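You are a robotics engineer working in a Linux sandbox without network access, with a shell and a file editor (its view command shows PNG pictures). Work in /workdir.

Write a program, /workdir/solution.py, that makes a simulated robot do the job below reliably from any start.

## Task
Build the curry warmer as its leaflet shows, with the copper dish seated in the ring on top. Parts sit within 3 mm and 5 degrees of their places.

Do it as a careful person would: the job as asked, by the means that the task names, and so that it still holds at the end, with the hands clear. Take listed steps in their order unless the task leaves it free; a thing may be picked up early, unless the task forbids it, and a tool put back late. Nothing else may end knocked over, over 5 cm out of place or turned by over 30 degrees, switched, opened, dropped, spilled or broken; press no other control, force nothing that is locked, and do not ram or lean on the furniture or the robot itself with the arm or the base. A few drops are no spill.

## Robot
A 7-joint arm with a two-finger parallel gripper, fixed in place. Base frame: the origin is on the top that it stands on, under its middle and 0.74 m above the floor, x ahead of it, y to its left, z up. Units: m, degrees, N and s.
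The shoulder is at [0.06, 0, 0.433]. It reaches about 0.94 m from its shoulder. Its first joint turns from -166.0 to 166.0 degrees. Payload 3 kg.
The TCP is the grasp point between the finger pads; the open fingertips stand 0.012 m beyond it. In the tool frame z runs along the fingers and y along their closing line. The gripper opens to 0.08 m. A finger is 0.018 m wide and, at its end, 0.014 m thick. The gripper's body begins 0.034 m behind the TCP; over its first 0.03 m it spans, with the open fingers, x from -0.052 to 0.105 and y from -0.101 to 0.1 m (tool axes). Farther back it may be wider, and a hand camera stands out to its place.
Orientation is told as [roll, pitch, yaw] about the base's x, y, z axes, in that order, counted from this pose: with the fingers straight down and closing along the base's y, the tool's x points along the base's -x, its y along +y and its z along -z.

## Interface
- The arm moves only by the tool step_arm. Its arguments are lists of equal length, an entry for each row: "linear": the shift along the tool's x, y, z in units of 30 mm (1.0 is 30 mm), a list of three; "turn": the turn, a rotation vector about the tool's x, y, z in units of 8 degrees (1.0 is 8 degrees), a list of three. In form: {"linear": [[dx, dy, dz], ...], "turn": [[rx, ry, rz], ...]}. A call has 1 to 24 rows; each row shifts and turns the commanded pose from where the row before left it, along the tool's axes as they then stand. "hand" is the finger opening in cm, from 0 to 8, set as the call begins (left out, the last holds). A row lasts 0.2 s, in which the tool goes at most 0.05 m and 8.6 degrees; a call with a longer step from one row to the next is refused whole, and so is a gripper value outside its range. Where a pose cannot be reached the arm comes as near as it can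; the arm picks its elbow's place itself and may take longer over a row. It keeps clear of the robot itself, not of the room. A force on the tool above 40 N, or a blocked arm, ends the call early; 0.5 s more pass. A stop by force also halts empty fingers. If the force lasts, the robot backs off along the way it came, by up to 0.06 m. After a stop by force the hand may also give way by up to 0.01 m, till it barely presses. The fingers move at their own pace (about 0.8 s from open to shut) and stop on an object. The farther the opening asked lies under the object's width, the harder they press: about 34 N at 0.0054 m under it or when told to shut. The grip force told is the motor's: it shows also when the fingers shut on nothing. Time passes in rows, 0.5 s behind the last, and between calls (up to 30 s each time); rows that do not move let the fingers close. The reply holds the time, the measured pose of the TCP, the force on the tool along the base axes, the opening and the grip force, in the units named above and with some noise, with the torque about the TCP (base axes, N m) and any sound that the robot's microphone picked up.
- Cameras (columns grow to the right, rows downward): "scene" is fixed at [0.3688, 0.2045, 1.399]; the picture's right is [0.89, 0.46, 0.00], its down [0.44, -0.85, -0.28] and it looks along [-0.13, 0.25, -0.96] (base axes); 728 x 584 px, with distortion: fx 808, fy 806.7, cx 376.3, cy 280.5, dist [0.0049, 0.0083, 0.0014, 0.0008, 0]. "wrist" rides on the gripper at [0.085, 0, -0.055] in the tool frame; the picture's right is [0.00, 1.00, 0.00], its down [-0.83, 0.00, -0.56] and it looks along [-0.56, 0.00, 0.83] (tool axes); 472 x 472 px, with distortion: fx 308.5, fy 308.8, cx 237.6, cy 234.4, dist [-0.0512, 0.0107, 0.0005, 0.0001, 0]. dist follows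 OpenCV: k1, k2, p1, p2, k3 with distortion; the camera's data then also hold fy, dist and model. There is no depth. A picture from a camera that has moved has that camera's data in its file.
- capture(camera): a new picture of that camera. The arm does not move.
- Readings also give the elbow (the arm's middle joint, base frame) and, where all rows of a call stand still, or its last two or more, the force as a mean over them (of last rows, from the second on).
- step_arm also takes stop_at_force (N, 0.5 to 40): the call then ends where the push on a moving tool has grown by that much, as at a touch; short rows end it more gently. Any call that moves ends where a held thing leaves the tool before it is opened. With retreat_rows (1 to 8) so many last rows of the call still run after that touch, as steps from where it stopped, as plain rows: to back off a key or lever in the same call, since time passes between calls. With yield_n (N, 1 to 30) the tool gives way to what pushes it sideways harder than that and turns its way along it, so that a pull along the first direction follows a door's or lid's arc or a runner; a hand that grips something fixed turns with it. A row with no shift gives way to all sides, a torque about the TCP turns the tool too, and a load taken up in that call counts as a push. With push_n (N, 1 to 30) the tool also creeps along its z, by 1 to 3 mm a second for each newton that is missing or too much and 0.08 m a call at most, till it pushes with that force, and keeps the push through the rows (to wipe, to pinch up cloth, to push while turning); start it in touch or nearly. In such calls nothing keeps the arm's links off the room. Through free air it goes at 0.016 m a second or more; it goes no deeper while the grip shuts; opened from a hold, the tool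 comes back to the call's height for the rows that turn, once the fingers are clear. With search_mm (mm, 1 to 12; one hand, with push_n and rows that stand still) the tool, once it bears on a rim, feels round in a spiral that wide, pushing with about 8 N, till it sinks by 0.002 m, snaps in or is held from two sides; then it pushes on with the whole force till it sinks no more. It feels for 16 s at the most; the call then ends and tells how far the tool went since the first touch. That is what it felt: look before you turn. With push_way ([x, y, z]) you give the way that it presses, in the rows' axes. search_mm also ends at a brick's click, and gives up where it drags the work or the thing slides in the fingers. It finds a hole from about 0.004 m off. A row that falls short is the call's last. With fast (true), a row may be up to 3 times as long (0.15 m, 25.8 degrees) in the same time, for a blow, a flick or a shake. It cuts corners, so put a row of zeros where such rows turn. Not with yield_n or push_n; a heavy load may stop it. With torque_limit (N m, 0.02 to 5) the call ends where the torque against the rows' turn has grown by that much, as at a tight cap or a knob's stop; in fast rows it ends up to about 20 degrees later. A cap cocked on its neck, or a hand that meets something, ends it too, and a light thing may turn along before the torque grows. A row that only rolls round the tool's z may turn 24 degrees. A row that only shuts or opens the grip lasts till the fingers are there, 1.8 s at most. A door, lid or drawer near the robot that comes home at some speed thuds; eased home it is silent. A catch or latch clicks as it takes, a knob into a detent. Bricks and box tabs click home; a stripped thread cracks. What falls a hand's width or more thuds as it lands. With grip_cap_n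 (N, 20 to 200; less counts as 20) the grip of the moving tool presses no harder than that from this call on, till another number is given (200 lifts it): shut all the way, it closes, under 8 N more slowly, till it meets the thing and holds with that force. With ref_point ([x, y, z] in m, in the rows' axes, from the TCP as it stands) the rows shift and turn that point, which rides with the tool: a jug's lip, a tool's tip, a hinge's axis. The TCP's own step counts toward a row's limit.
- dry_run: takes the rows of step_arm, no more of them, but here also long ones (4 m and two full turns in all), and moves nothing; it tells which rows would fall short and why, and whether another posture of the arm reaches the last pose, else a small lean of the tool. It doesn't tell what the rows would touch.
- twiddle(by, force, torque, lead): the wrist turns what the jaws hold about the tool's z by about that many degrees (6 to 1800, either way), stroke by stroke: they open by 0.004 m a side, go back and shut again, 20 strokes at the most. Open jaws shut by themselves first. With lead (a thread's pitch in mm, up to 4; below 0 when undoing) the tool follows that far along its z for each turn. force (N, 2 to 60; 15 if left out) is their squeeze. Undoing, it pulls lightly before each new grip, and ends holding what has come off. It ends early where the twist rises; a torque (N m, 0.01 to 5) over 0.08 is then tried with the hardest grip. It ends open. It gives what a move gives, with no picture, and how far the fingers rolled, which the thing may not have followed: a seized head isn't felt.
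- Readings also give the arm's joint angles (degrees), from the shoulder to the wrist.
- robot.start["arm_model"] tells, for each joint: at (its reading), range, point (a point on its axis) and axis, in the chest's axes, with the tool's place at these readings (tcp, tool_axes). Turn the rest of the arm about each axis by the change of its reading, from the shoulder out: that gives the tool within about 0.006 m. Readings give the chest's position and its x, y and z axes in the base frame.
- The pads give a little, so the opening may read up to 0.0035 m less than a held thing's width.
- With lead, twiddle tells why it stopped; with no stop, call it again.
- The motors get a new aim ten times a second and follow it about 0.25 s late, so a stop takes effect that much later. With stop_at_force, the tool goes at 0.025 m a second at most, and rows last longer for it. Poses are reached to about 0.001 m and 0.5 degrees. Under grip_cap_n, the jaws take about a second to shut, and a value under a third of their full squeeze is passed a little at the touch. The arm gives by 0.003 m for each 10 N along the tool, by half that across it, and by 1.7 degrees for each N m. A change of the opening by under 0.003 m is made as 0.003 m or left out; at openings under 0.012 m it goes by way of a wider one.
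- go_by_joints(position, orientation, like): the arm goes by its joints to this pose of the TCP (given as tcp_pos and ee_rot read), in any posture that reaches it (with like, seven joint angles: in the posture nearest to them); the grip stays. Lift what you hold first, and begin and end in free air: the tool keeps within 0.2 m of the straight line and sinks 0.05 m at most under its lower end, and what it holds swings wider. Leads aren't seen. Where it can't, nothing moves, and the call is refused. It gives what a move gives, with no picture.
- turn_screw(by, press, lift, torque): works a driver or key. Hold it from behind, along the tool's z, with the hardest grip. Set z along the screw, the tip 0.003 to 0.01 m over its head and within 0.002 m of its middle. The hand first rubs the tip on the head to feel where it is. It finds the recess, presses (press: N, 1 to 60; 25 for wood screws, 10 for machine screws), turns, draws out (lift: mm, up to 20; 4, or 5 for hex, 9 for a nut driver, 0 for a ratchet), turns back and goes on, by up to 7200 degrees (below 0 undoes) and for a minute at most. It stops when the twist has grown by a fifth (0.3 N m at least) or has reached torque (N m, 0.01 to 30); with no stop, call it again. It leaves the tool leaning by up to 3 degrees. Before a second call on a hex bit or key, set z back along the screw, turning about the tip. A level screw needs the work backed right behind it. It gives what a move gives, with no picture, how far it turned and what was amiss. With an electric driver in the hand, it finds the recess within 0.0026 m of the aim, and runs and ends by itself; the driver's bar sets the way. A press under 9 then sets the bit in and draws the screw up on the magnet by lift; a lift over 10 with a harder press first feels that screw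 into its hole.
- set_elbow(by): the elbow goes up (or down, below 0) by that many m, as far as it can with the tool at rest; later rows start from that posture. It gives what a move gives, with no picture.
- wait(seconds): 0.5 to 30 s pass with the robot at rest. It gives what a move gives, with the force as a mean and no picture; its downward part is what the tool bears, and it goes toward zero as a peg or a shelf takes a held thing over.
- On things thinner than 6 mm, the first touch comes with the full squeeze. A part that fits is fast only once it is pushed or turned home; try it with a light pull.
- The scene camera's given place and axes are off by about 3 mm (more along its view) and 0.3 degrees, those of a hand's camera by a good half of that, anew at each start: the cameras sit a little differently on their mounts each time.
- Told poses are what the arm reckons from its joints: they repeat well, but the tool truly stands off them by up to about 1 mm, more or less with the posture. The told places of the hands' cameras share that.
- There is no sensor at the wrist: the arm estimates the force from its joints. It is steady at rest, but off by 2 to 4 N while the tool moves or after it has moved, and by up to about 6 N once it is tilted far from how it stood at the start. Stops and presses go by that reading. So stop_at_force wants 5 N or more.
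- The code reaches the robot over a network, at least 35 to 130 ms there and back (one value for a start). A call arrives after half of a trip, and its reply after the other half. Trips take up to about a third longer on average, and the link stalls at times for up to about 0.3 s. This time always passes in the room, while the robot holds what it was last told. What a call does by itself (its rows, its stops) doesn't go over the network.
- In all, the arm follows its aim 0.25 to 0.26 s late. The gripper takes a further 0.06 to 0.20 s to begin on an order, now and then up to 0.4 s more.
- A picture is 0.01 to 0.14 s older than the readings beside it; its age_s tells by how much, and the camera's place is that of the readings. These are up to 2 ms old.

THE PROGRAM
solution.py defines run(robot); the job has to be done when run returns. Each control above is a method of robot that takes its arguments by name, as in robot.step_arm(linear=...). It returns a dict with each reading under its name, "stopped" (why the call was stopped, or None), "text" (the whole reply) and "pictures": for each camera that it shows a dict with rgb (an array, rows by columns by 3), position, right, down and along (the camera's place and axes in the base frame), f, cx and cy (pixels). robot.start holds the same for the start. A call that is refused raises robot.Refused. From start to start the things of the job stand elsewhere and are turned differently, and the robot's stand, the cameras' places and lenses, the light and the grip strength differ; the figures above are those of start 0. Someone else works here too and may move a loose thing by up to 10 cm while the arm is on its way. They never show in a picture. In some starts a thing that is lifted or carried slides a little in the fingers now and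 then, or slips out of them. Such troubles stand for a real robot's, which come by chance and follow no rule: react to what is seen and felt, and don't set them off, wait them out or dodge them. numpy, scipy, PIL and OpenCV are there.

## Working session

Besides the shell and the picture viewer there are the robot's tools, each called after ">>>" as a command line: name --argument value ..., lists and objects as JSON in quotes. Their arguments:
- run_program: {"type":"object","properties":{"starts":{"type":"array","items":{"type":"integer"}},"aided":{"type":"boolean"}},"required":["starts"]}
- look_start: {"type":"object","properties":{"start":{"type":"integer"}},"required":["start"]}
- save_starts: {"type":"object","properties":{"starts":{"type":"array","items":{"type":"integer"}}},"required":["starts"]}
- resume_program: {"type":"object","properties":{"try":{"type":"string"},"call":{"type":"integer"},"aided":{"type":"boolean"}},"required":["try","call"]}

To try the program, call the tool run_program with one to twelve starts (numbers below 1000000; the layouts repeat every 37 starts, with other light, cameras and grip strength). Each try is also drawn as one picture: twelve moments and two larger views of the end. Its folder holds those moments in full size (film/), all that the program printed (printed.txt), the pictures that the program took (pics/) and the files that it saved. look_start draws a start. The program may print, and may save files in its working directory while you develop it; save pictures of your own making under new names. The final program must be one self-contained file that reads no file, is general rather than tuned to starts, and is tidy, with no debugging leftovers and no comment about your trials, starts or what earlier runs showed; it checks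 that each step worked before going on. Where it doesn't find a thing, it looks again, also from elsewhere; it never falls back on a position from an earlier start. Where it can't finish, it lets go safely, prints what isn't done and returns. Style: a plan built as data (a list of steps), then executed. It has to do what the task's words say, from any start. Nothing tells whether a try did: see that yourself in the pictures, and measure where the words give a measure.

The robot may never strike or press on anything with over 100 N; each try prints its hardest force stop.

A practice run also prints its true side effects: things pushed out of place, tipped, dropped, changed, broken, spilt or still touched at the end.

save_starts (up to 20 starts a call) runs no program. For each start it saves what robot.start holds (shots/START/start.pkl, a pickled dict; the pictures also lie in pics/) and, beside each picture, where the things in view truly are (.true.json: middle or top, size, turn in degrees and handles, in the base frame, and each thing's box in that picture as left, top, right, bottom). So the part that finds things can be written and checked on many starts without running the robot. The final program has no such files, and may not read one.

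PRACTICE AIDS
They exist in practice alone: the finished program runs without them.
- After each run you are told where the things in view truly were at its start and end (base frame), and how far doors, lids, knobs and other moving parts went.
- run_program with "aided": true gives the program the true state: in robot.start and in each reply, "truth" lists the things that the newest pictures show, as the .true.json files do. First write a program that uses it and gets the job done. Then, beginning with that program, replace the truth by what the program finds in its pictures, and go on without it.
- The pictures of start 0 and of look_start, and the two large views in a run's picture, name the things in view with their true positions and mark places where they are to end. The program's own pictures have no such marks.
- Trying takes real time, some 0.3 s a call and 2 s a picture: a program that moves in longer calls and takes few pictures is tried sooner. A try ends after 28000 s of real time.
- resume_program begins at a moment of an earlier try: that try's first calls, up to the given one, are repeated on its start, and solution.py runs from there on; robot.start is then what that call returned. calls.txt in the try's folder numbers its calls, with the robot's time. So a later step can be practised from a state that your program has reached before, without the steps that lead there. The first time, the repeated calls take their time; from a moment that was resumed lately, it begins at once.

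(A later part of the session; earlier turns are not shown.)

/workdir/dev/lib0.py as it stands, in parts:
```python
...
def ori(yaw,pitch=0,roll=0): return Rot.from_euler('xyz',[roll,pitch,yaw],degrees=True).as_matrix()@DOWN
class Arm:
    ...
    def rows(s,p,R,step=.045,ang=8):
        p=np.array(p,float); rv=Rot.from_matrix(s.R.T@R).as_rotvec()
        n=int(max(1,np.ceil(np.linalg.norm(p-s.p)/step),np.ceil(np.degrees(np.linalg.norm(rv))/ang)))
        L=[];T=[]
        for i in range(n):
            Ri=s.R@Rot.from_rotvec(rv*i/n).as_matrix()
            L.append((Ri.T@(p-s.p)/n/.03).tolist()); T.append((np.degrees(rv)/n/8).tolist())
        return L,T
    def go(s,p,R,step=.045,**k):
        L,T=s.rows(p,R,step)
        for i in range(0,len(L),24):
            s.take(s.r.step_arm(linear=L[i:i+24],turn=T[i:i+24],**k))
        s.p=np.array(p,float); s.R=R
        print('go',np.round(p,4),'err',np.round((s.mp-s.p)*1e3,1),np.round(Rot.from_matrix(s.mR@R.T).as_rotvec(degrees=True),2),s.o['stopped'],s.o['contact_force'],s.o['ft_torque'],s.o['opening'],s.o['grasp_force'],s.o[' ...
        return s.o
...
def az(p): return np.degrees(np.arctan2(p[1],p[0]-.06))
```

```bash
cd /workdir; sed "s/'truth'.*//" runs/005_start3/printed.txt | cut -c1-330 | tail -n +14; ls runs/005_start3; head -5 runs/005_start3/calls.txt | cut -c1-200; cat > dev/sheet.py <<'E'
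import sys,pickle,numpy as np,cv2
def sheet(ims,cols,out='/tmp/a.png',size=None):
    ims=[cv2.resize(i,size,interpolation=cv2.INTER_AREA if size[0]<i.shape[1] else cv2.INTER_CUBIC) if size else i for i in ims]
    while len(ims)%cols: ims.append(ims[0]*0)
    cv2.imwrite(out,np.vstack([np.hstack(ims[i:i+cols]) for i in range(0,len(ims),cols)])[...,::-1])
E
cd dev; python3 -c "
from sheet import *
S=pickle.load(open('../runs/005_start3/shots.pkl','rb'))
print(S[0].keys(), {k:v for k,v in S[0]['pictures']['wrist'].items() if k!='rgb'})
sheet([s['pictures']['wrist']['rgb'] for s in S if 'wrist' in s['pictures']],6,size=(330,330))"
```

```text
chest axes: [[1.0, 0.0, 0.0], [0.0, 1.0, 0.0], [0.0, 0.0, 1.0]] dict_keys(['stopped', 'text', 'time_s', 'tcp_pos', 'ee_rot', 'contact_force', 'ft_torque', 'opening', 'grasp_force', 'joint angles', 'elbow', "joints allow a turn about the tool's z of", 'chest position', 'chest axes', 
taken
go [0.4583 0.3786 0.1035] err [ 0.4 -0.   0.4] [0.07 0.07 0.05] None [0.9, -0.7, -0.3] [-0.01, 0.29, 0.02] 0.0801 0.1 [37.8, 35.7, 4.8, 123.9, -7.6, 20.6, 5.2] 2.9
go [0.4396 0.3938 0.1283] err [0.6 0.2 0.3] [ 0.19 -0.06 -0.15] None [1.0, -1.1, 0.1] [0.13, 0.16, -0.01] 0.0801 0.1 [53.2, 31.9, -6.3, 125.7, 8.8, 22.6, 56.4] 5.2
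go [0.4868 0.3799 0.1296] err [-0.3  0.1  0.3] [0.12 0.07 0.  ] None [0.1, 1.6, 1.6] [-0.01, 0.0, 0.15] 0.0801 0.1 [32.0, 39.4, 5.3, 108.0, 21.6, 50.3, 36.6] 6.8
go [0.4817 0.4009 0.1296] err [ 0.3  0.5 -0. ] [-0.13 -0.26 -0.03] None [-1.0, -0.5, -1.7] [-0.06, -0.14, 0.25] 0.0801 0.1 [37.4, 45.3, 7.1, 95.4, -5.8, 64.6, 3.8] 9.2
go [0.4609 0.407  0.1296] err [ 0.3 -0.   0.2] [0.1  0.02 0.25] None [-0.5, -1.7, -1.9] [0.04, 0.18, 0.08] 0.0801 0.0 [42.4, 39.8, 8.2, 107.2, -32.0, 53.4, -30.5] 11.5
go [0.4725 0.3592 0.1283] err [ 0.5 -0.7 -0.2] [ 0.17  0.14 -0.05] None [1.7, -0.3, 1.5] [-0.04, 0.3, 0.02] 0.0801 0.0 [21.7, 33.4, 16.9, 125.1, -22.3, 24.3, -47.0] 13.1
go [0.3441 0.1999 0.1573] err [ 0.5 -0.7  0.3] [ 0.14 -0.29 -0.  ] None [3.0, -2.9, 0.2] [0.41, 0.18, -0.03] 0.0801 0.0 [11.3, 9.0, 18.3, 163.7, -20.4, 8.0, -47.4] 15.0
go [0.3475 0.1725 0.1464] err [0.3 0.1 0.2] [-0.06 -0.3   0.02] None [3.8, -0.5, 0.9] [0.19, 0.37, 0.02] 0.0801 0.0 [-30.5, 19.2, 47.4, 167.8, -10.6, -3.5, -71.5] 16.2
go [0.3134 0.2239 0.1573] err [ 0.4  0.8 -0.3] [-0.09 -0.11 -0.  ] None [1.2, -0.2, 2.1] [0.11, -0.04, 0.04] 0.0801 0.0 [61.2, 8.1, -15.3, 165.2, 16.0, 7.3, 23.2] 19.3
go [0.323  0.2484 0.1573] err [ 0.8  1.  -0.4] [-0.14  0.01 -0.1 ] None [0.8, -0.6, -0.4] [0.01, 0.15, -0.01] 0.0801 0.1 [77.1, 11.6, -26.7, 160.2, 28.4, 10.8, 73.0] 21.6
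go [0.3609 0.2033 0.1563] err [ 0.9 -0.1 -0.4] [ 0.06 -0.07  0.05] None [3.1, -0.3, 1.2] [0.12, 0.25, 0.25] 0.0801 0.0 [44.2, 13.4, -16.3, 151.4, 59.3, 39.4, 23.4] 23.3
go [0.2773 0.089  0.1597] err [2.2 2.2 0.1] [ 0.41  0.6  -1.1 ] None [2.2, -0.7, -0.9] [0.11, 0.38, -0.01] 0.0801 0.0 [133.4, 30.6, -81.1, 173.8, 88.2, 31.0, -33.1] 26.9
go [0.3336 0.089  0.077 ] err [ 1.7  1.5 -1.3] [ 0.31  0.9  -1.3 ] None [-0.3, -0.2, -0.5] [-0.01, 0.0, -0.06] 0.0801 0.0 [100.5, 51.3, -52.8, 156.8, 106.1, 41.3, -48.8] 28.2
go [0.2604 0.089  0.1844] err [2.9 2.8 0.6] [ 0.2  0.4 -1.2] None [-0.1, -0.2, 1.3] [0.02, 0.01, 0.16] 0.0801 0.1 [-32.9, 13.7, 69.1, 160.1, 139.9, -19.5, -104.7] 31.5
go [0.2101 0.3308 0.1696] err [7.6 4.1 2. ] [ 0.15  0.84 -1.1 ] None [-0.3, -1.9, -0.7] [0.15, 0.01, 0.02] 0.0801 0.0 [27.7, 32.6, 46.6, 131.7, 135.8, -32.8, -130.1] 34.0
go [0.2488 0.3977 0.1296] err [-24.4 -52.8  34.1] [ 18.74 -10.16  -1.29] None [-1.4, -0.8, 0.2] [0.08, 0.09, 0.02] 0.0801 0.0 [48.5, 31.3, 19.6, 122.5, 163.4, -32.4, -158.8] 35.1
go [0.2104 0.379  0.1283] err [-23.8 -49.5  21.4] [18.7  -9.91 -1.39] None [3.6, 0.2, -0.3] [0.05, 0.62, 0.02] 0.0801 0.1 [102.3, 17.9, -25.1, 147.1, 164.7, 3.8, -83.5] 37.6
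go [0.6148 0.2672 0.2084] err [-44.  -89.5  49. ] [ 18.53 -10.1   -1.3 ] None [2.4, -0.7, 0.1] [-0.04, 0.35, 0.04] 0.0801 0.2 [60.8, 15.5, -41.0, 134.8, 57.1, 27.7, -46.6] 40.5
go [0.7089 0.3014 0.1912] err [-42.3 -89.9  77.1] [ 18.24 -10.11  -1.31] None [-0.7, -0.6, -0.1] [0.14, 0.06, 0.14] 0.0801 0.0 [45.9, 42.5, -38.8, 88.3, 36.8, 78.0, -25.6] 42.3
go [0.6533 0.317  0.1589] err [-36.4 -78.1  74.6] [ 18.58 -10.25  -1.67] None [2.7, -0.2, 0.1] [0.03, 0.22, 0.17] 0.0801 0.0 [65.1, 30.8, -43.2, 121.2, 67.0, 34.1, 14.2] 44.8
go [0.5589 0.292  0.1355] err [-29.6 -64.8  52.2] [ 18.31 -10.26  -1.19] None [3.4, -1.3, -1.4] [0.2, 0.25, 0.13] 0.0801 0.1 [92.7, 40.8, -56.5, 134.2, 153.5, 22.0, -89.6] 46.9
go [0.47   0.4869 0.2021] err [-41.9 -90.5  94.2] [ 18.47 -10.04  -1.1 ] None [4.2, 0.4, -0.8] [-0.07, 0.26, 0.21] 0.0801 0.0 [122.3, 20.9, -74.0, 137.9, 92.0, 29.8, -116.8] 50.0
go [0.47   0.5269 0.2821] err [ -56.  -118.   102.7] [ 18.54 -10.08  -1.4 ] None [3.1, 1.0, 0.9] [0.05, 0.26, 0.03] 0.0801 0.0 [152.4, 23.2, -104.9, 139.0, 76.0, 34.5, -98.6] 51.1
[0.19, 0.1, 0.07] 6 {'stopped': None, 'text': "would fall short: row 4, 5, 6 (row 4: the arm would meet the robot's body; short by 0.023 m and 2.0 degrees; no clear posture reaches the last pose from here)", 'would fall short': "row 4, 5, 6 (row 4: the arm would meet the robot's body; short by 0.023 m and 2.0 degrees; no clear p
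[0.19, 0.1, 0.07] 6 {'stopped': None, 'text': "would fall short: row 5, 6 (row 5: the arm would meet the robot's body; short by 0.095 m and 7.0 degrees; no clear posture reaches the last pose from here)", 'would fall short': "row 5, 6 (row 5: the arm would meet the robot's body; short by 0.095 m and 7.0 degrees; no clear posture
[0.19, 0.1, 0.07] 6 {'stopped': None, 'text': "would fall short: row 6 (row 6: the arm would meet the robot's body; short by 0.093 m and 10.0 degrees; no clear posture reaches the last pose from here)", 'would fall short': "row 6 (row 6: the arm would meet the robot's body; short by 0.093 m and 10.0 degrees; no clear posture rea
[0.122, 0.232, 0.07] 6 {'stopped': None, 'text': "would fall short: row 4, 5, 6 (row 4: the arm would meet the robot's body; short by 0.021 m and 1.0 degrees; no clear posture reaches the last pose from here)", 'would fall short': "row 4, 5, 6 (row 4: the arm would meet the robot's body; short by 0.021 m and 1.0 degrees; no clea
[0.122, 0.232, 0.075] 6 {'stopped': None, 'text': "would fall short: row 4, 5, 6 (row 4: the arm would meet the robot's body; short by 0.02 m and 1.0 degrees; no clear posture reaches the last pose from here)", 'would fall short': "row 4, 5, 6 (row 4: the arm would meet the robot's body; short by 0.02 m and 1.0 degrees; no clear
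[0.122, 0.232, 0.07] 6 {'stopped': None, 'text': "would fall short: row 4, 5, 6 (row 4: the arm would meet the robot's body; short by 0.042 m and 8.0 degrees; no clear posture reaches the last pose from here)", 'would fall short': "row 4, 5, 6 (row 4: the arm would meet the robot's body; short by 0.042 m and 8.0 degrees; no clea
[0.85, 0, 0.04] 7 {'stopped': None, 'text': 'every row is in reach', 'every row is in reach': '', 
[0.88, 0, 0.04] 8 {'stopped': None, 'text': 'every row is in reach', 'every row is in reach': '', 
calls.txt
film
film.png
pics
printed.txt
shots.pkl
solution.py
1 1.8 s step_arm
2 1.9 s capture
3 2.9 s step_arm
4 3.0 s capture
5 5.2 s step_arm
dict_keys(['stopped', 'text', 'taken', 'truth', 'pictures', 'prev', 'cmd', 'tag']) {'position': array([0.3634, 0.2882, 0.2249]), 'right': array([-0.6919,  0.722 ,  0.0035]), 'down': array([0.5972, 0.5697, 0.5646]), 'along': array([ 0.4056,  0.3927, -0.8254]), 'f': 308.5, 'cx': 237.6, 'cy': 234.4, 'fy': 308.8, 'dist': array([-0.0512,  0.0107,  0.0005,  0.0001,  0.    ]), 'model': 'radial', 'age_s': 0.032}
```

View /tmp/a.png

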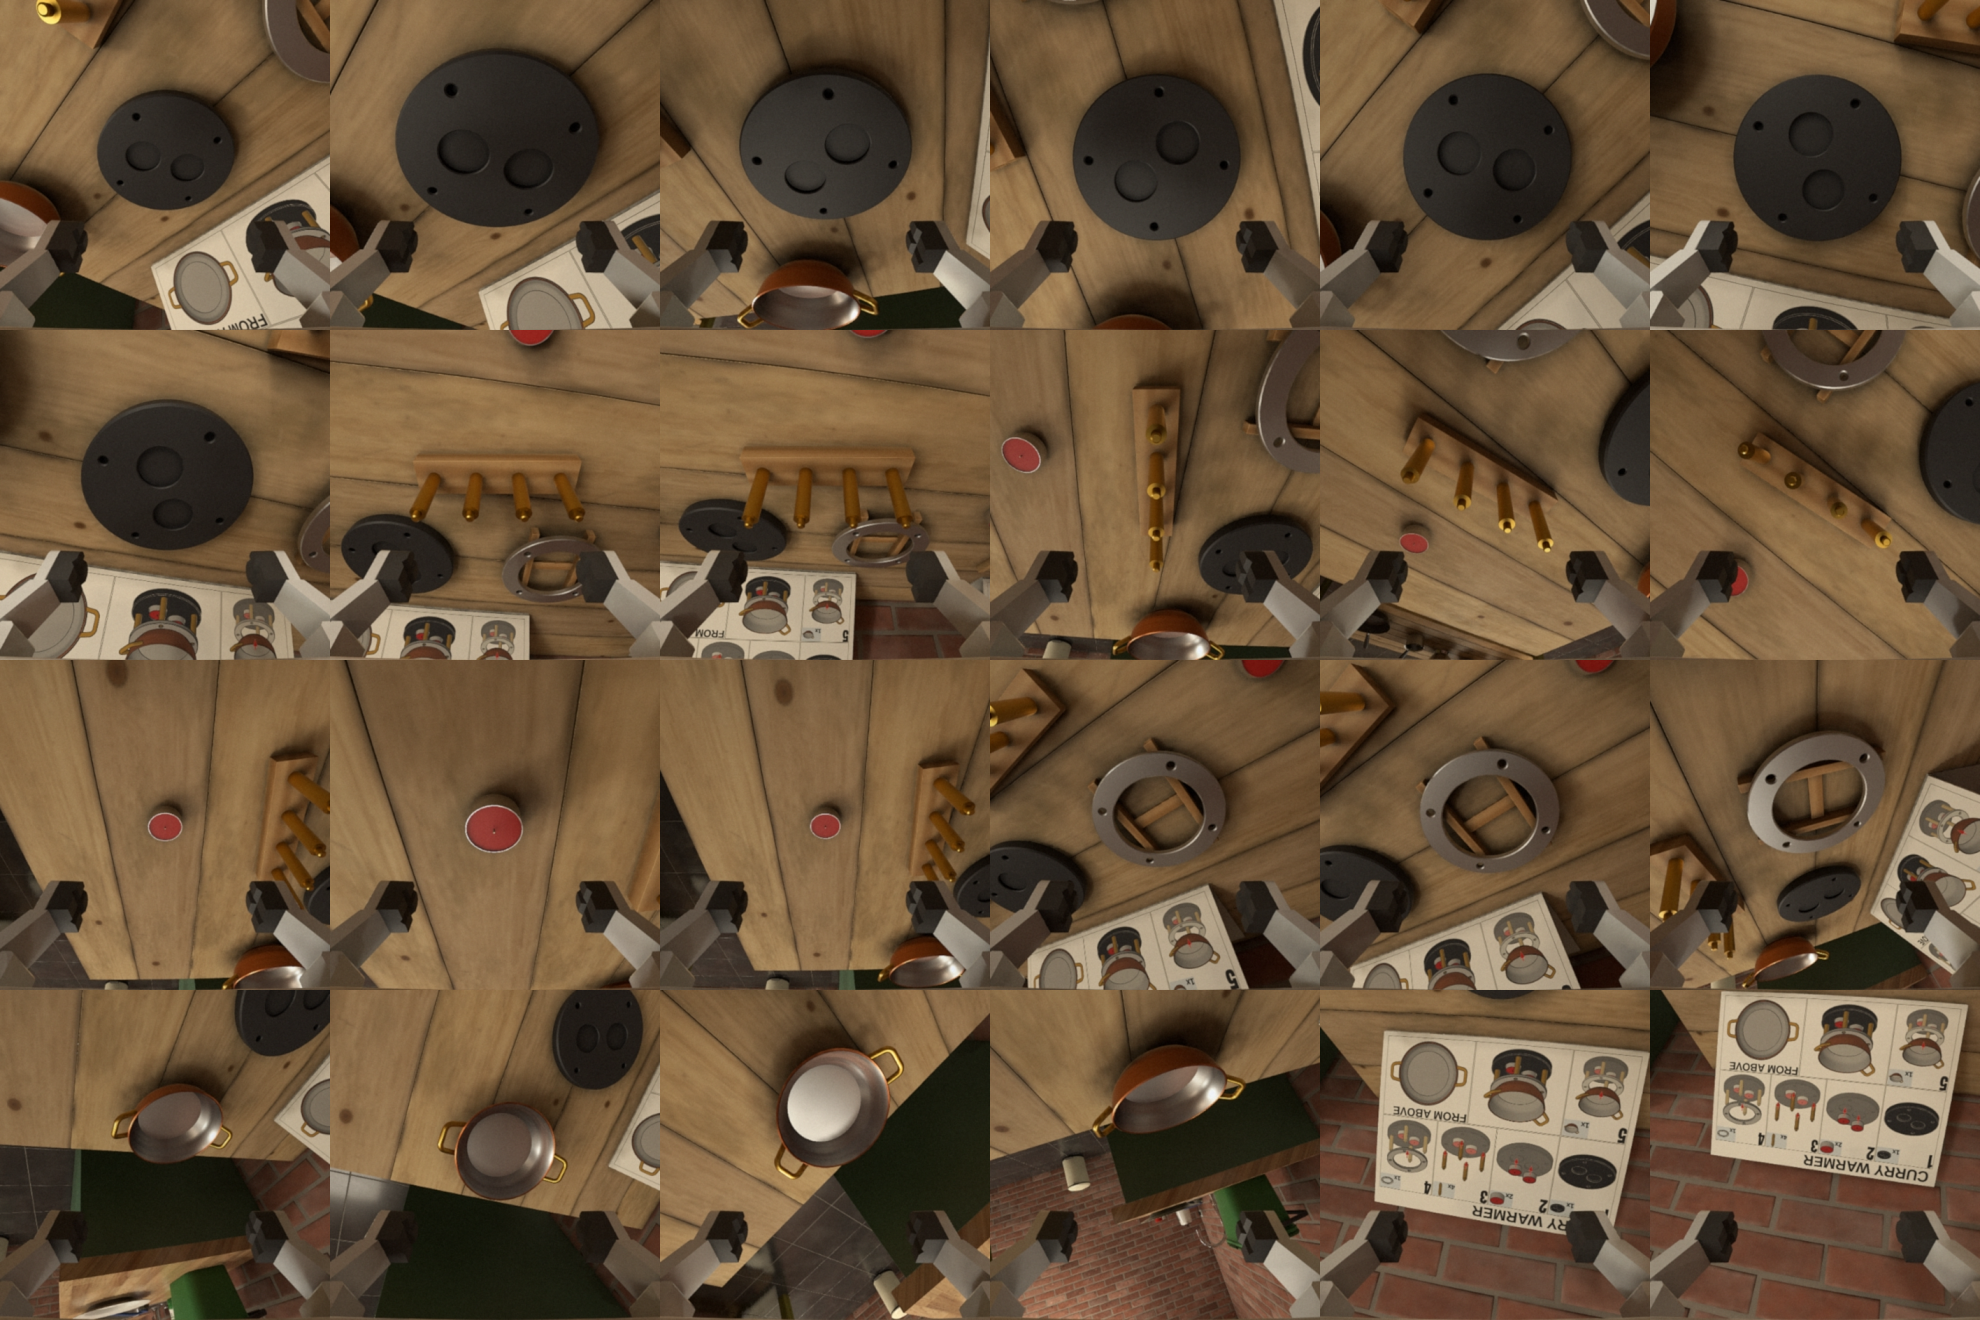

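```bash
cd /workdir/dev; python3 -c "
from sheet import *
S=pickle.load(open('../runs/005_start3/shots.pkl','rb'))
k0=set(S[0]['prev'])
for i,s in enumerate(S):
    e={k:v for k,v in s['prev'].items() if k not in k0}
    if e: print(i,e)
print(S[16]['prev']['text'])
W=[s['pictures']['wrist']['rgb'] for s in S if 'wrist' in s['pictures']]
g=lambda a:(255*(a/255.)**.7).astype('u1')
sheet([g(W[1][60:330,100:370]),g(W[8][110:380,100:370]),g(W[10][70:340,100:370]),g(W[13][160:300,170:310]),g(W[16][90:330,110:350]),W[22][40:280,100:340][::-1,::-1]],3,size=(600,600))"; grep "fall short" ../runs/005_start3/printed.txt | sed "s/, 'would fall short'.*//"
```

```text
13 {'out of reach, approached as far as the arm can': 'row 8 (row 8: joint 4 at its end (1 is at the shoulder); short by 0.003 m and 1.0 degrees)'}
17 {'out of reach, approached as far as the arm can': 'row 1 (row 1: joint 5, 6 at its end (1 is at the shoulder); short by 0.007 m and 2.0 degrees)'}
time_s: 34.0
tcp_pos: [0.2177, 0.3349, 0.1717]
ee_rot: [0.8, 0.3, 58.9]
contact_force: [-0.3, -1.9, -0.7]
ft_torque: [0.15, 0.01, 0.02]
opening: 0.0801
grasp_force: 0.0
joint angles: [27.7, 32.6, 46.6, 131.7, 135.8, -32.8, -130.1]
elbow: [0.2252, 0.1539, 0.669]
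joints allow a turn about the tool's z of: [270.0, -80.0]
chest position: [0.0, 0.0003, 0.433]
chest axes: [[1.0, 0.0001, 0.0], [-0.0001, 1.0, 0.0], [0.0, 0.0, 1.0]]
[0.19, 0.1, 0.07] 6 {'stopped': None, 'text': "would fall short: row 4, 5, 6 (row 4: the arm would meet the robot's body; short by 0.023 m and 2.0 degrees; no clear posture reaches the last pose from here)"
[0.19, 0.1, 0.07] 6 {'stopped': None, 'text': "would fall short: row 5, 6 (row 5: the arm would meet the robot's body; short by 0.095 m and 7.0 degrees; no clear posture reaches the last pose from here)"
[0.19, 0.1, 0.07] 6 {'stopped': None, 'text': "would fall short: row 6 (row 6: the arm would meet the robot's body; short by 0.093 m and 10.0 degrees; no clear posture reaches the last pose from here)"
[0.122, 0.232, 0.07] 6 {'stopped': None, 'text': "would fall short: row 4, 5, 6 (row 4: the arm would meet the robot's body; short by 0.021 m and 1.0 degrees; no clear posture reaches the last pose from here)"
[0.122, 0.232, 0.075] 6 {'stopped': None, 'text': "would fall short: row 4, 5, 6 (row 4: the arm would meet the robot's body; short by 0.02 m and 1.0 degrees; no clear posture reaches the last pose from here)"
[0.122, 0.232, 0.07] 6 {'stopped': None, 'text': "would fall short: row 4, 5, 6 (row 4: the arm would meet the robot's body; short by 0.042 m and 8.0 degrees; no clear posture reaches the last pose from here)"
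```

View /tmp/a.png

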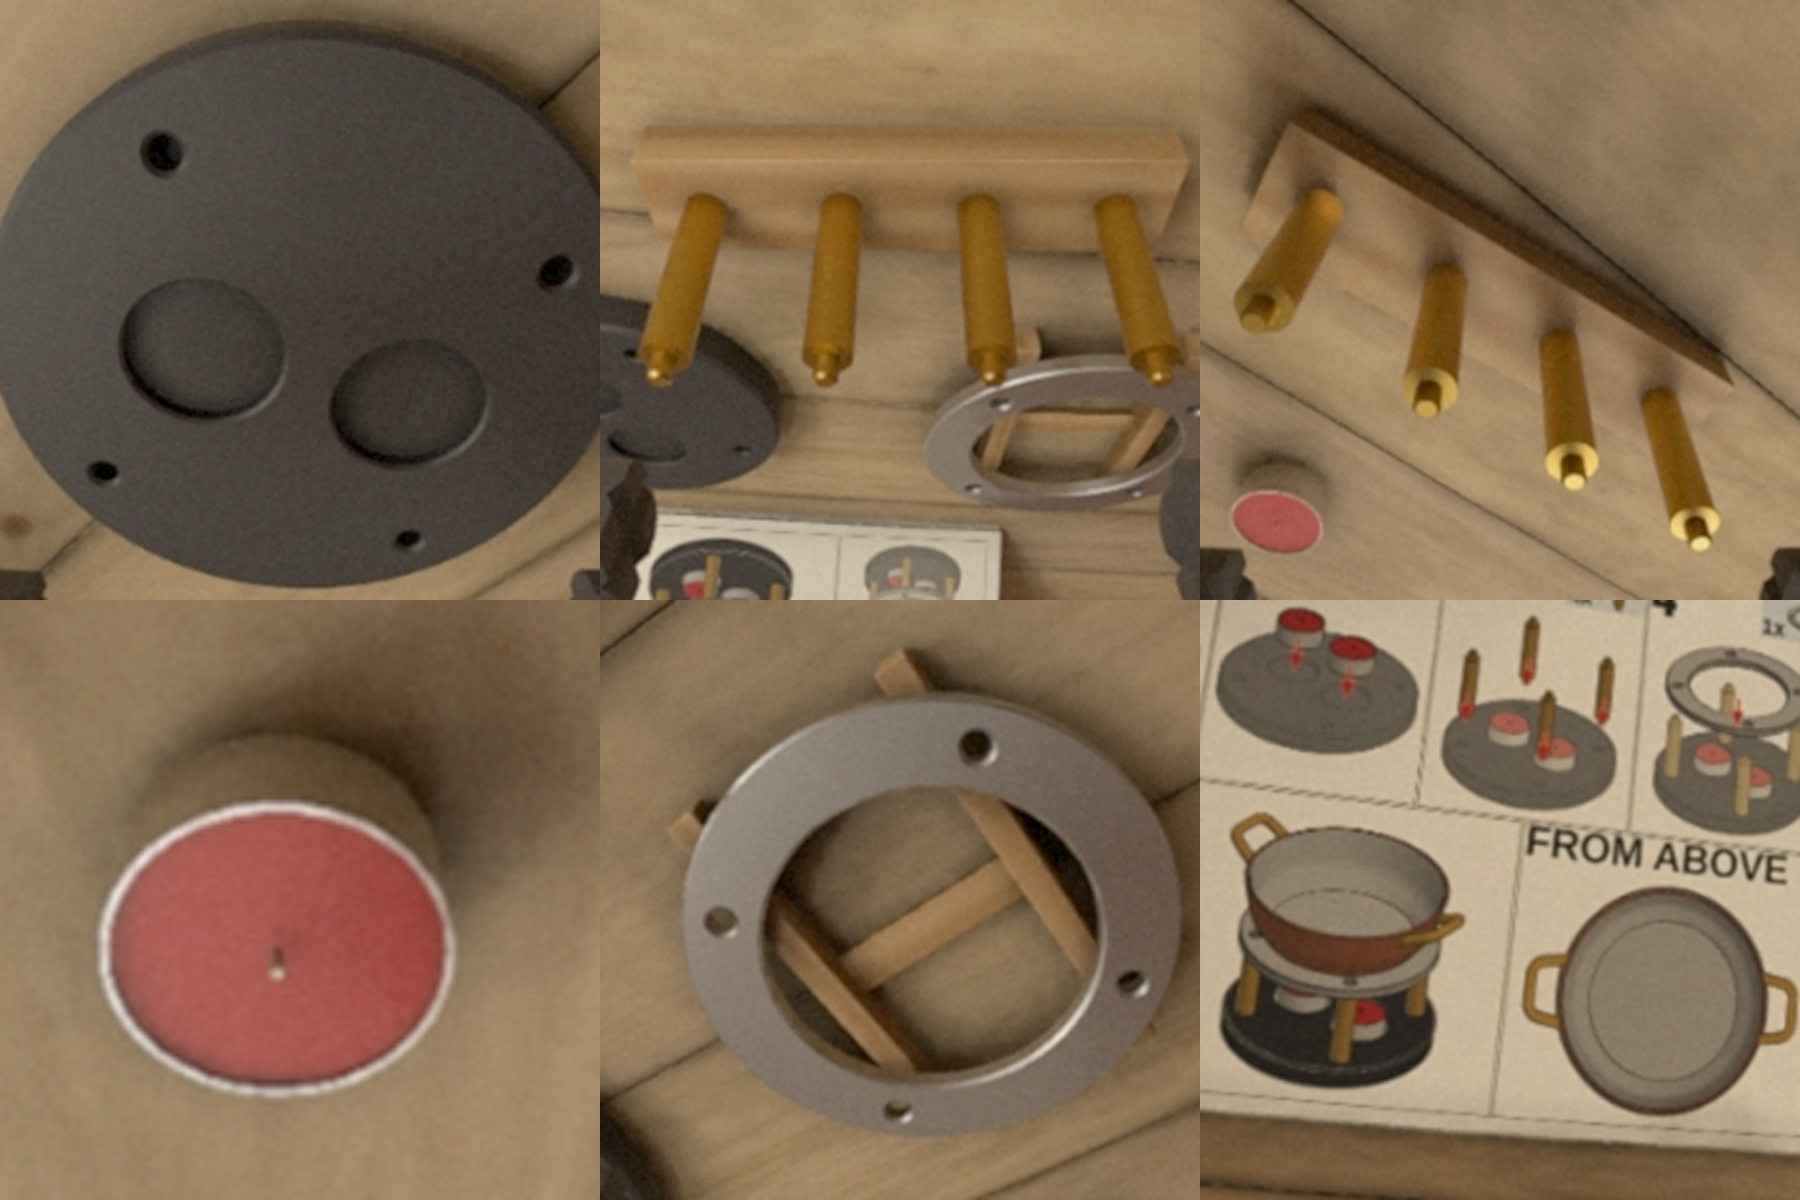

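```bash
cd /workdir; cat >> dev/lib0.py <<'E'
class Kin:
    def __init__(s,st):
        m=st['arm_model']; c=np.array(st['chest position'])
        s.at=np.radians(m['at']); s.rng=np.radians(m['range']); s.pt=np.array(m['point'])+c
        s.ax=np.array(m['axis']); s.ax/=np.linalg.norm(s.ax,axis=1)[:,None]
        s.tcp=np.array(m['tcp'])+c; s.R=Rot.from_matrix(np.array(m['tool_axes']).T).as_matrix()
    def fk(s,q):
        n=len(q); R=np.tile(np.eye(3),(n,1,1)); t=np.zeros((n,3)); P=[];A=[]
        for j in range(7):
            p=R@s.pt[j]+t; P.append(p); A.append(R@s.ax[j])
            R=R@Rot.from_rotvec(np.outer(q[:,j]-s.at[j],s.ax[j])).as_matrix(); t=p-R@s.pt[j]
        return R@s.tcp+t,R@s.R,np.stack(P,1),np.stack(A,1)
    def ik(s,p,R,q,it=40):
        q=q.copy()
        for _ in range(it):
            t,M,P,A=s.fk(q)
            e=np.hstack([p-t,.3*Rot.from_matrix(R@M.transpose(0,2,1)).as_rotvec()])
            J=np.concatenate([np.cross(A,t[:,None]-P),.3*A],2)
            d=(J@np.linalg.solve(J.transpose(0,2,1)@J+1e-4*np.eye(6),e[...,None]))[...,0]
            d/=np.maximum(1,np.abs(d).max(1)/.4)[:,None]
            q=np.clip(q+d,s.rng[:,0],s.rng[:,1])
        return q,np.linalg.norm(e,axis=1)<1e-4
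E
python3 - <<'E'
import json
for n in [23,27,30,19,26,2,16,14,29,34]:
    t=json.load(open(f'/workdir/shots/{n}/pics/000_scene.true.json'))['things']
    print(n,[(th['centre'][:2]) for th in t if th['name']=='brass post'],[(th['centre'][:2]) for th in t if th['name']=='red tealight'])
E
cat dev/lib0.py - > solution.py <<'E'
import time
def run(robot):
    a=Arm(robot); K=Kin(robot.start)
    a.go([.42,.1,.25],ori(60))
    print(K.fk(np.radians([a.o['joint angles']]))[0],a.mp)
    out={}
    for nm,p in [('27',[.188,.096,.07]),('23',[.184,-.116,.07]),('26',[.122,.232,.074]),('t2',[.093,-.206,.014]),('r25',[.31,0,.07])]:
      for pit in (-20,0,20):
        line=''
        t0=time.time()
        for dy in range(-150,181,30):
            L,Tn=a.rows(p,ori(az(p)+dy,pit),.1,20)
            t=robot.dry_run(linear=L,turn=Tn)['text']; out[nm,pit,dy]=t
            line+= 'O' if 'every' in t else '.' if 'no clear' in t or 'no posture' in t else 'a'
        print(nm,pit,line,time.time()-t0)
    pickle.dump(out,open('dry.pkl','wb'))
E
```

```text
23 [[0.183, -0.118], [0.176, -0.162], [0.169, -0.205], [0.162, -0.248]] [[0.351, -0.297], [0.415, -0.38]]
27 [[0.186, 0.098], [0.224, 0.121], [0.261, 0.144]] [[0.363, 0.196], [0.471, 0.138]]
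30 [[0.249, -0.028], [0.288, -0.048], [0.327, -0.068], [0.366, -0.089]] [[0.414, -0.224], [0.392, 0.026]]
19 [[0.164, 0.174], [0.201, 0.197], [0.238, 0.221], [0.275, 0.244]] [[0.535, 0.072], [0.391, 0.366]]
26 [[0.118, 0.231], [0.162, 0.234], [0.206, 0.236], [0.25, 0.238]] [[0.299, 0.077]]
2 [[0.026, -0.206], [0.027, -0.25], [0.028, -0.294], [0.028, -0.338]] [[0.093, -0.206], [0.31, -0.457]]
16 [[0.222, -0.138], [0.206, -0.179], [0.189, -0.22], [0.173, -0.261]] [[0.464, -0.376], [0.336, -0.126]]
14 [[0.271, 0.013], [0.288, -0.027], [0.306, -0.068], [0.324, -0.108]] [[0.419, -0.279], [0.692, -0.065]]
29 [[0.283, 0.006], [0.315, -0.024], [0.347, -0.054], [0.379, -0.084]] [[0.403, 0.05], [0.321, 0.119]]
34 [[0.109, -0.219], [0.126, -0.259], [0.144, -0.299], [0.162, -0.34]] [[0.133, -0.485], [0.474, -0.475]]
```

>>> run_program --starts '[27]' --aided true

```text
start 27: the program ran to its end; ended at 13 s after 181 calls; force stops 0; side effects: none; picture: runs/006_start27/film.png
truly, at the start (base frame, m): warmer base middle [0.451, 0.33, 0.009], turned -14.0 degrees; brass post middle [0.186, 0.098, 0.047], turned 32.0 degrees; brass post middle [0.224, 0.121, 0.047], turned 32.0 degrees; brass post middle [0.261, 0.144, 0.047], turned 32.0 degrees; red tealight middle [0.363, 0.196, 0.008], turned 80.0 degrees; red tealight middle [0.471, 0.138, 0.008], turned -168.0 degrees; top ring middle [0.26, 0.352, 0.018], turned -3.0 degrees; copper curry dish middle [0.692, 0.241, 0.032], turned -74.0 degrees; post holder middle [0.243, 0.132, 0.009], turned 32.0 degrees
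truly, at the end (base frame, m): warmer base middle [0.451, 0.33, 0.009], turned -14.0 degrees; brass post middle [0.224, 0.121, 0.047], turned 32.0 degrees; brass post middle [0.261, 0.144, 0.047], turned 32.0 degrees; brass post middle [0.299, 0.167, 0.047], turned 32.0 degrees; red tealight middle [0.363, 0.196, 0.008], turned 80.0 degrees; red tealight middle [0.471, 0.138, 0.008], turned -168.0 degrees; top ring middle [0.26, 0.352, 0.018], turned -3.0 degrees; copper curry dish middle [0.692, 0.241, 0.032], turned -74.0 degrees; post holder middle [0.243, 0.132, 0.009], turned 32.0 degrees; ring rest middle [0.26, 0.352, 0.007], turned -3.0 degrees
go [0.42 0.1  0.25] err [-0.4 -0.3 -0.2] [ 0.12 -0.19  0.2 ] None [0.7, -0.4, 2.1] [0.02, 0.06, 0.1] 0.08 0.1 [14.8, -8.9, 0.7, 161.2, 0.5, 27.5, -45.1] 2.2
[[0.41939159 0.09935234 0.24962402]] [0.4196 0.0997 0.2498]
27 -20 ..........OO 2.698218822479248
27 0 ..........a. 2.7144205570220947
27 20 ............ 3.0320093631744385
23 -20 aa.........a 2.7338807582855225
23 0 a..........a 2.876183271408081
23 20 ......OO.... 2.6281321048736572
26 -20 ...........a 2.978074312210083
26 0 .....a.....a 3.1255085468292236
26 20 .....a...... 3.153841018676758
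t2 -20 a.........aa 2.706805944442749
t2 0 a.........aa 2.3414456844329834
t2 20 ....a.O..... 2.862112045288086
r25 -20 OOOOOOOOOOOO 1.4688646793365479
r25 0 OOOOOOOOOOOO 0.984940767288208
r25 20 OOOOOOOOOOOO 0.9576096534729004
```

```bash
cd /workdir; python3 - <<'E'
import pickle,re
d=pickle.load(open('runs/006_start27/dry.pkl','rb'))
for k,v in d.items():
    if k[1]==0 and k[0]!='r25': print(k,v.replace('would fall short: ','').replace("the arm would meet the robot's body",'BODY').replace(' reaches the last pose from here','').replace('(1 is at the shoulder)',''))
E
```

```text
('27', 0, -150) row 8, 9 (row 8: BODY; short by 0.033 m and 20.0 degrees; no clear posture)
('27', 0, -120) row 7, 8 (row 7: BODY; short by 0.031 m and 15.0 degrees; no clear posture)
('27', 0, -90) row 5, 6 (row 5: BODY; short by 0.004 m and 2.0 degrees; no clear posture)
('27', 0, -60) row 5 (row 5: BODY; short by 0.027 m and 8.0 degrees; no clear posture; it does with the tool turned by [-11.0, 28.0, 0.0] degrees about the base axes)
('27', 0, -30) row 3 (row 3: BODY; short by 0.077 m and 14.0 degrees; no clear posture; it does with the tool turned by [-30.0, -4.0, 0.0] degrees about the base axes)
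('27', 0, 0) row 3 (row 3: BODY; short by 0.073 m and 6.0 degrees; no clear posture)
('27', 0, 30) row 3 (row 3: BODY; short by 0.037 m and 1.0 degrees; no clear posture)
('27', 0, 60) row 3 (row 3: BODY; short by 0.049 m and 6.0 degrees; no clear posture)
('27', 0, 90) row 4 (row 4: BODY; short by 0.067 m and 15.0 degrees; no clear posture)
('27', 0, 120) row 5 (row 5: BODY; short by 0.061 m and 20.0 degrees; no clear posture; it does with the tool turned by [-11.0, 28.0, 0.0] degrees about the base axes)
('27', 0, 150) row 7 (row 7: BODY; short by 0.043 m and 18.0 degrees; another posture of the arm reaches the last pose)
('27', 0, 180) row 6, 7, 8 (row 6: BODY; short by 0.011 m and 6.0 degrees; no clear posture; it does with the tool turned by [24.0, 18.0, 0.0] degrees about the base axes)
('23', 0, -150) row 5, 6 (row 5: joint 4, 7 at its end ; short by 0.062 m and 18.0 degrees; another posture of the arm reaches the last pose)
('23', 0, -120) row 5, 6, 7 (row 5: joint 4, 7 at its end ; short by 0.047 m and 17.0 degrees; no clear posture; it does with the tool turned by [-4.0, 14.0, 0.0] degrees about the base axes)
('23', 0, -90) row 5, 6, 7, 8, 9 (row 5: joint 4, 7 at its end ; short by 0.009 m and 4.0 degrees; no clear posture)
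('23', 0, -60) row 9 (row 9: BODY; short by 0.039 m and 17.0 degrees; no clear posture)
('23', 0, -30) row 5, 6, 7 (row 5: BODY; short by 0.009 m and 3.0 degrees; no clear posture)
('23', 0, 0) row 5, 6 (row 5: BODY; short by 0.057 m and 17.0 degrees; no clear posture; it does with the tool turned by [21.0, 22.0, 0.0] degrees about the base axes)
('23', 0, 30) row 4 (row 4: BODY; short by 0.093 m and 18.0 degrees; no clear posture; it does with the tool turned by [3.0, 15.0, 0.0] degrees about the base axes)
('23', 0, 60) row 4 (row 4: BODY; short by 0.044 m and 5.0 degrees; no clear posture; it does with the tool turned by [-4.0, 14.0, 0.0] degrees about the base axes)
('23', 0, 90) row 3, 4 (row 3: BODY; short by 0.009 m and 0.0 degrees; no clear posture)
('23', 0, 120) row 3, 4 (row 3: BODY; short by 0.017 m and 1.0 degrees; no clear posture)
('23', 0, 150) row 4 (row 4: BODY; short by 0.039 m and 5.0 degrees; no clear posture)
('23', 0, 180) row 4 (row 4: joint 4, 7 at its end ; short by 0.082 m and 17.0 degrees; another posture of the arm reaches the last pose)
('26', 0, -150) row 6, 7 (row 6: BODY; short by 0.033 m and 12.0 degrees; no clear posture)
('26', 0, -120) row 5, 6 (row 5: BODY; short by 0.009 m and 3.0 degrees; no clear posture)
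('26', 0, -90) row 4 (row 4: BODY; short by 0.05 m and 10.0 degrees; no clear posture)
('26', 0, -60) row 4 (row 4: BODY; short by 0.03 m and 4.0 degrees; no clear posture)
('26', 0, -30) row 4 (row 4: BODY; short by 0.011 m and 0.0 degrees; no clear posture)
('26', 0, 0) row 4 (row 4: BODY; short by 0.09 m and 4.0 degrees; another posture of the arm reaches the last pose)
('26', 0, 30) row 4 (row 4: BODY; short by 0.09 m and 11.0 degrees; no clear posture)
('26', 0, 60) row 4 (row 4: BODY; short by 0.089 m and 18.0 degrees; no clear posture)
('26', 0, 90) row 5, 6 (row 5: BODY; short by 0.022 m and 6.0 degrees; no clear posture)
('26', 0, 120) row 7 (row 7: BODY; short by 0.047 m and 17.0 degrees; no clear posture)
('26', 0, 150) row 8, 9 (row 8: BODY; short by 0.033 m and 15.0 degrees; no clear posture)
('26', 0, 180) row 7, 8, 9 (row 7: BODY; short by 0.008 m and 3.0 degrees; another posture of the arm reaches the last pose)
('t2', 0, -150) row 3, 4, 5, 6 (row 3: joint 4 at its end ; short by 0.065 m and 9.0 degrees; another posture of the arm reaches the last pose)
('t2', 0, -120) row 3, 4, 5, 6 (row 3: joint 4 at its end ; short by 0.065 m and 12.0 degrees; no clear posture; it does with the tool turned by [28.0, -11.0, 0.0] degrees about the base axes)
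('t2', 0, -90) row 3, 4, 5, 6, 7 (row 3: joint 4 at its end ; short by 0.029 m and 7.0 degrees; no clear posture; it does with the tool turned by [30.0, 5.0, 0.0] degrees about the base axes)
('t2', 0, -60) row 4, 5, 6, 7, 8 (row 4: joint 4 at its end ; short by 0.065 m and 20.0 degrees; no clear posture; it does with the tool turned by [15.0, -2.0, 0.0] degrees about the base axes)
('t2', 0, -30) row 4, 5, 6, 7, 8, 9 (row 4: joint 4 at its end ; short by 0.038 m and 12.0 degrees; no clear posture; it does with the tool turned by [27.0, 12.0, 0.0] degrees about the base axes)
('t2', 0, 0) row 4, 5, 6, 7, 8 (row 4: joint 4 at its end ; short by 0.065 m and 18.0 degrees; no clear posture; it does with the tool turned by [30.0, 5.0, 0.0] degrees about the base axes)
('t2', 0, 30) row 3, 4, 5, 6 (row 3: joint 4 at its end ; short by 0.065 m and 14.0 degrees; no clear posture; it does with the tool turned by [12.0, 9.0, 0.0] degrees about the base axes)
('t2', 0, 60) row 3, 5, 6 (row 3: joint 4 at its end ; short by 0.065 m and 11.0 degrees; no clear posture; it does with the tool turned by [27.0, 12.0, 0.0] degrees about the base axes)
('t2', 0, 90) row 3, 4, 5, 6 (row 3: joint 4 at its end ; short by 0.065 m and 6.0 degrees; no clear posture; it does with the tool turned by [30.0, 5.0, 0.0] degrees about the base axes)
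('t2', 0, 120) row 3, 4, 5, 6 (row 3: joint 4 at its end ; short by 0.065 m and 3.0 degrees; no clear posture; it does with the tool turned by [12.0, 9.0, 0.0] degrees about the base axes)
('t2', 0, 150) row 3, 4, 5, 6 (row 3: joint 4 at its end ; short by 0.065 m and 1.0 degrees; another posture of the arm reaches the last pose)
('t2', 0, 180) row 3, 4, 5, 6 (row 3: joint 4 at its end ; short by 0.066 m and 5.0 degrees; another posture of the arm reaches the last pose)
```

```bash
cd /workdir/dev; cat > t1.py <<'E'
from sheet import *
from lib0 import *
from scipy.optimize import least_squares
from scipy import ndimage as ndi
S=pickle.load(open('../runs/005_start3/shots.pkl','rb'))
def proj(c,P,x=np.zeros(6)):
    M=np.array([c['right'],c['down'],c['along']])
    d=Rot.from_rotvec(x[3:]).inv().apply(((P-c['position'])@M.T-x[:3]).reshape(-1,3)).reshape(P.shape); z=d[...,2]; x=d[...,0]/z; y=d[...,1]/z
    k1,k2,p1,p2,k3=c['dist']; r=x*x+y*y; g=1+k1*r+k2*r*r
    return np.stack([(c['f']*(x*g+2*p1*x*y+p2*(r+2*x*x))+c['cx']),(c['fy']*(y*g+p1*(r+2*y*y)+2*p2*x*y)+c['cy'])],-1)
if __name__=='__main__':
  B=[s['pictures']['wrist'] for s in S if s['tag']=='base']
  for s in S[:7]:
    c=s['pictures']['wrist']; o=s['prev']; e=o['ee_rot']; R=ori(e[2],e[1],e[0])
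    print((R.T@(c['position']-o['tcp_pos'])).round(4),(R.T@c['along']).round(4),(R.T@c['right']).round(4))
  def holes(x,y,a,r=.064,z=.017):
    t=a+np.pi/4+np.arange(4)*np.pi/2; return np.c_[x+r*np.cos(t),y+r*np.sin(t),t*0+z]
  H=holes(.466,.386,np.radians(-64)); obs=[];ims=[]
  g=np.arange(-50,51)*.0002;X,Y=np.meshgrid(g,g)
  for c in B:
    o=[]
    for h in H:
        uv=proj(c,h+np.dstack([X,Y,X*0])).astype('f4')
        im=cv2.remap(c['rgb'].mean(2).astype('f4'),uv[...,0],uv[...,1],cv2.INTER_CUBIC)
        bg=np.median(im); lo=ndi.gaussian_filter(im,5).min()
        w=np.clip((bg-im)/(bg-lo)*4-1.5,0,1)*(np.hypot(X,Y)<.009)
        m=np.array([(w*X).sum(),(w*Y).sum(),0])/w.sum(); o.append(proj(c,h+m))
        ims.append(np.dstack([np.clip(im/bg*150,0,255).astype('u1')]*3)); print(round(np.sqrt(w.sum()/np.pi)*.2,2),end=' ')
    obs.append(o)
  obs=np.array(obs); sheet(ims,12,size=(120,120))
  def res(x): return np.r_[np.ravel([proj(c,holes(*x[:4]),x[4:])-o for c,o in zip(B,obs)]),x[4:7]/.002*.4,x[7:]/.003*.4]
  r=least_squares(res,np.r_[.466,.386,np.radians(-64),.064,np.zeros(6)],x_scale=1e-3)
  print(r.x.round(5)); print(r.fun[:56].reshape(7,8).round(2))
E
python3 t1.py
```

```text
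[ 0.0862 -0.0004 -0.0555] [-0.5646  0.0013  0.8254] [-3.0e-04  1.0e+00 -1.8e-03]
[ 0.0861 -0.0006 -0.0552] [-0.5639  0.0017  0.8259] [ 2.0e-04  1.0e+00 -1.9e-03]
[ 0.0853 -0.0012 -0.0551] [-0.5623  0.0028  0.8269] [ 0.0034  1.     -0.0011]
[ 0.0844 -0.0019 -0.0562] [-0.5612  0.0033  0.8277] [ 5.0e-04  1.0e+00 -3.5e-03]
[ 0.0863 -0.0009 -0.0548] [-0.5638  0.0025  0.826 ] [ 0.0017  1.0001 -0.0019]
[ 0.0861  0.0005 -0.0547] [-0.5639 -0.0009  0.8258] [-1.5e-03  1.0e+00  1.0e-04]
[ 0.0853  0.0013 -0.055 ] [-5.625e-01 -3.000e-04  8.268e-01] [0.0023 1.     0.0019]
3.82 3.64 3.86 4.09 4.05 3.62 3.93 4.3 4.25 4.14 4.29 4.5 4.36 4.03 4.03 4.29 4.32 3.9 3.97 4.27 4.24 4.0 3.97 4.13 3.97 3.66 3.62 3.99 [ 4.65640e-01  3.84620e-01 -1.10909e+00  6.38900e-02 -7.00000e-05
  2.70000e-04 -7.00000e-04 -1.25000e-03 -1.11000e-03  4.00000e-04]
[[-0.06 -0.3  -0.09 -0.39 -0.19 -0.38 -0.32 -0.31]
 [ 0.14 -0.27 -0.04 -0.25 -0.01 -0.27  0.22 -0.36]
 [-0.06 -0.13 -0.1   0.07 -0.25 -0.06 -0.18 -0.01]
 [-0.02  0.31 -0.06  0.27  0.2   0.09  0.    0.35]
 [ 0.31  0.26  0.12  0.37  0.28  0.29  0.49  0.58]
 [ 0.29  0.33  0.48  0.23  0.43  0.35  0.36  0.36]
 [-0.56 -0.38 -0.37 -0.34 -0.39 -0.08 -0.67 -0.29]]
```

View /tmp/a.png

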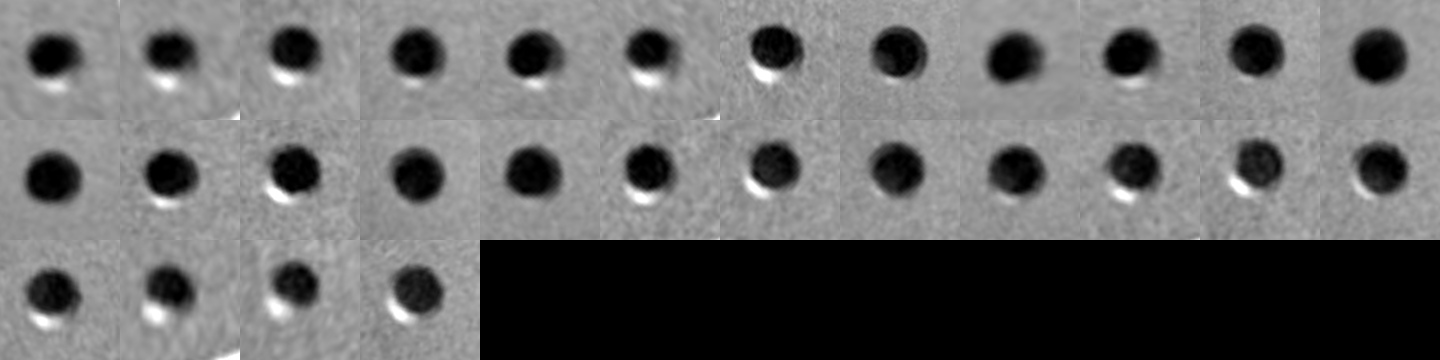

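```bash
cd /workdir/dev; cat > t2.py <<'E'
from t1 import *
def circ(c,r,z,n=90):
    t=np.linspace(0,2*np.pi,n,endpoint=False); return np.c_[c[0]+r*np.cos(t),c[1]+r*np.sin(t),t*0+z]
def over(c,Ps,size=600,pad=12):
    uv=proj(c,np.vstack(Ps)); lo=uv.min(0)-pad; hi=uv.max(0)+pad; w=(hi-lo).max(); m=(lo+hi)/2; k=size/w
    A=np.array([[k,0,size/2-k*m[0]],[0,k,size/2-k*m[1]]])
    im=cv2.warpAffine((255*(c['rgb']/255.)**.7).astype('u1'),A,(size,size),flags=cv2.INTER_CUBIC)
    for p in uv*k+A[:,2]: cv2.circle(im,tuple(np.round(p).astype(int).tolist()),1,(0,255,0),-1)
    return im
if __name__=='__main__':
  def dish(c,a):
    h=np.array([[.072,.022,.044],[.1,.02,.061],[.1025,0,.062],[.1,-.02,.061],[.072,-.022,.044]]); h=np.vstack([h,h*[-1,1,1]])
    return [circ(c,.076,.049),circ(c,.05,0,40),circ(c,.069,.025,40),Rot.from_euler('z',a,degrees=True).apply(h)+[*c,0]]
  ims=[over(s['pictures']['wrist'],dish([.6825,.291],89)) for s in S if s['tag']=='dish'][1:]
  c=pickle.load(open('../shots/21/start.pkl','rb'))['pictures']['scene']
  ims.append(over(c,dish([.226,-.248],43)))
  r=[.238,.3785]
  ims+=[over(s['pictures']['wrist'],[circ(r,.076,.022),circ(r,.053,.022)]) for s in S if s['tag']=='ring'][1:]
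  sheet(ims,3)
E
python3 t2.py
```

```text
(no output)
```

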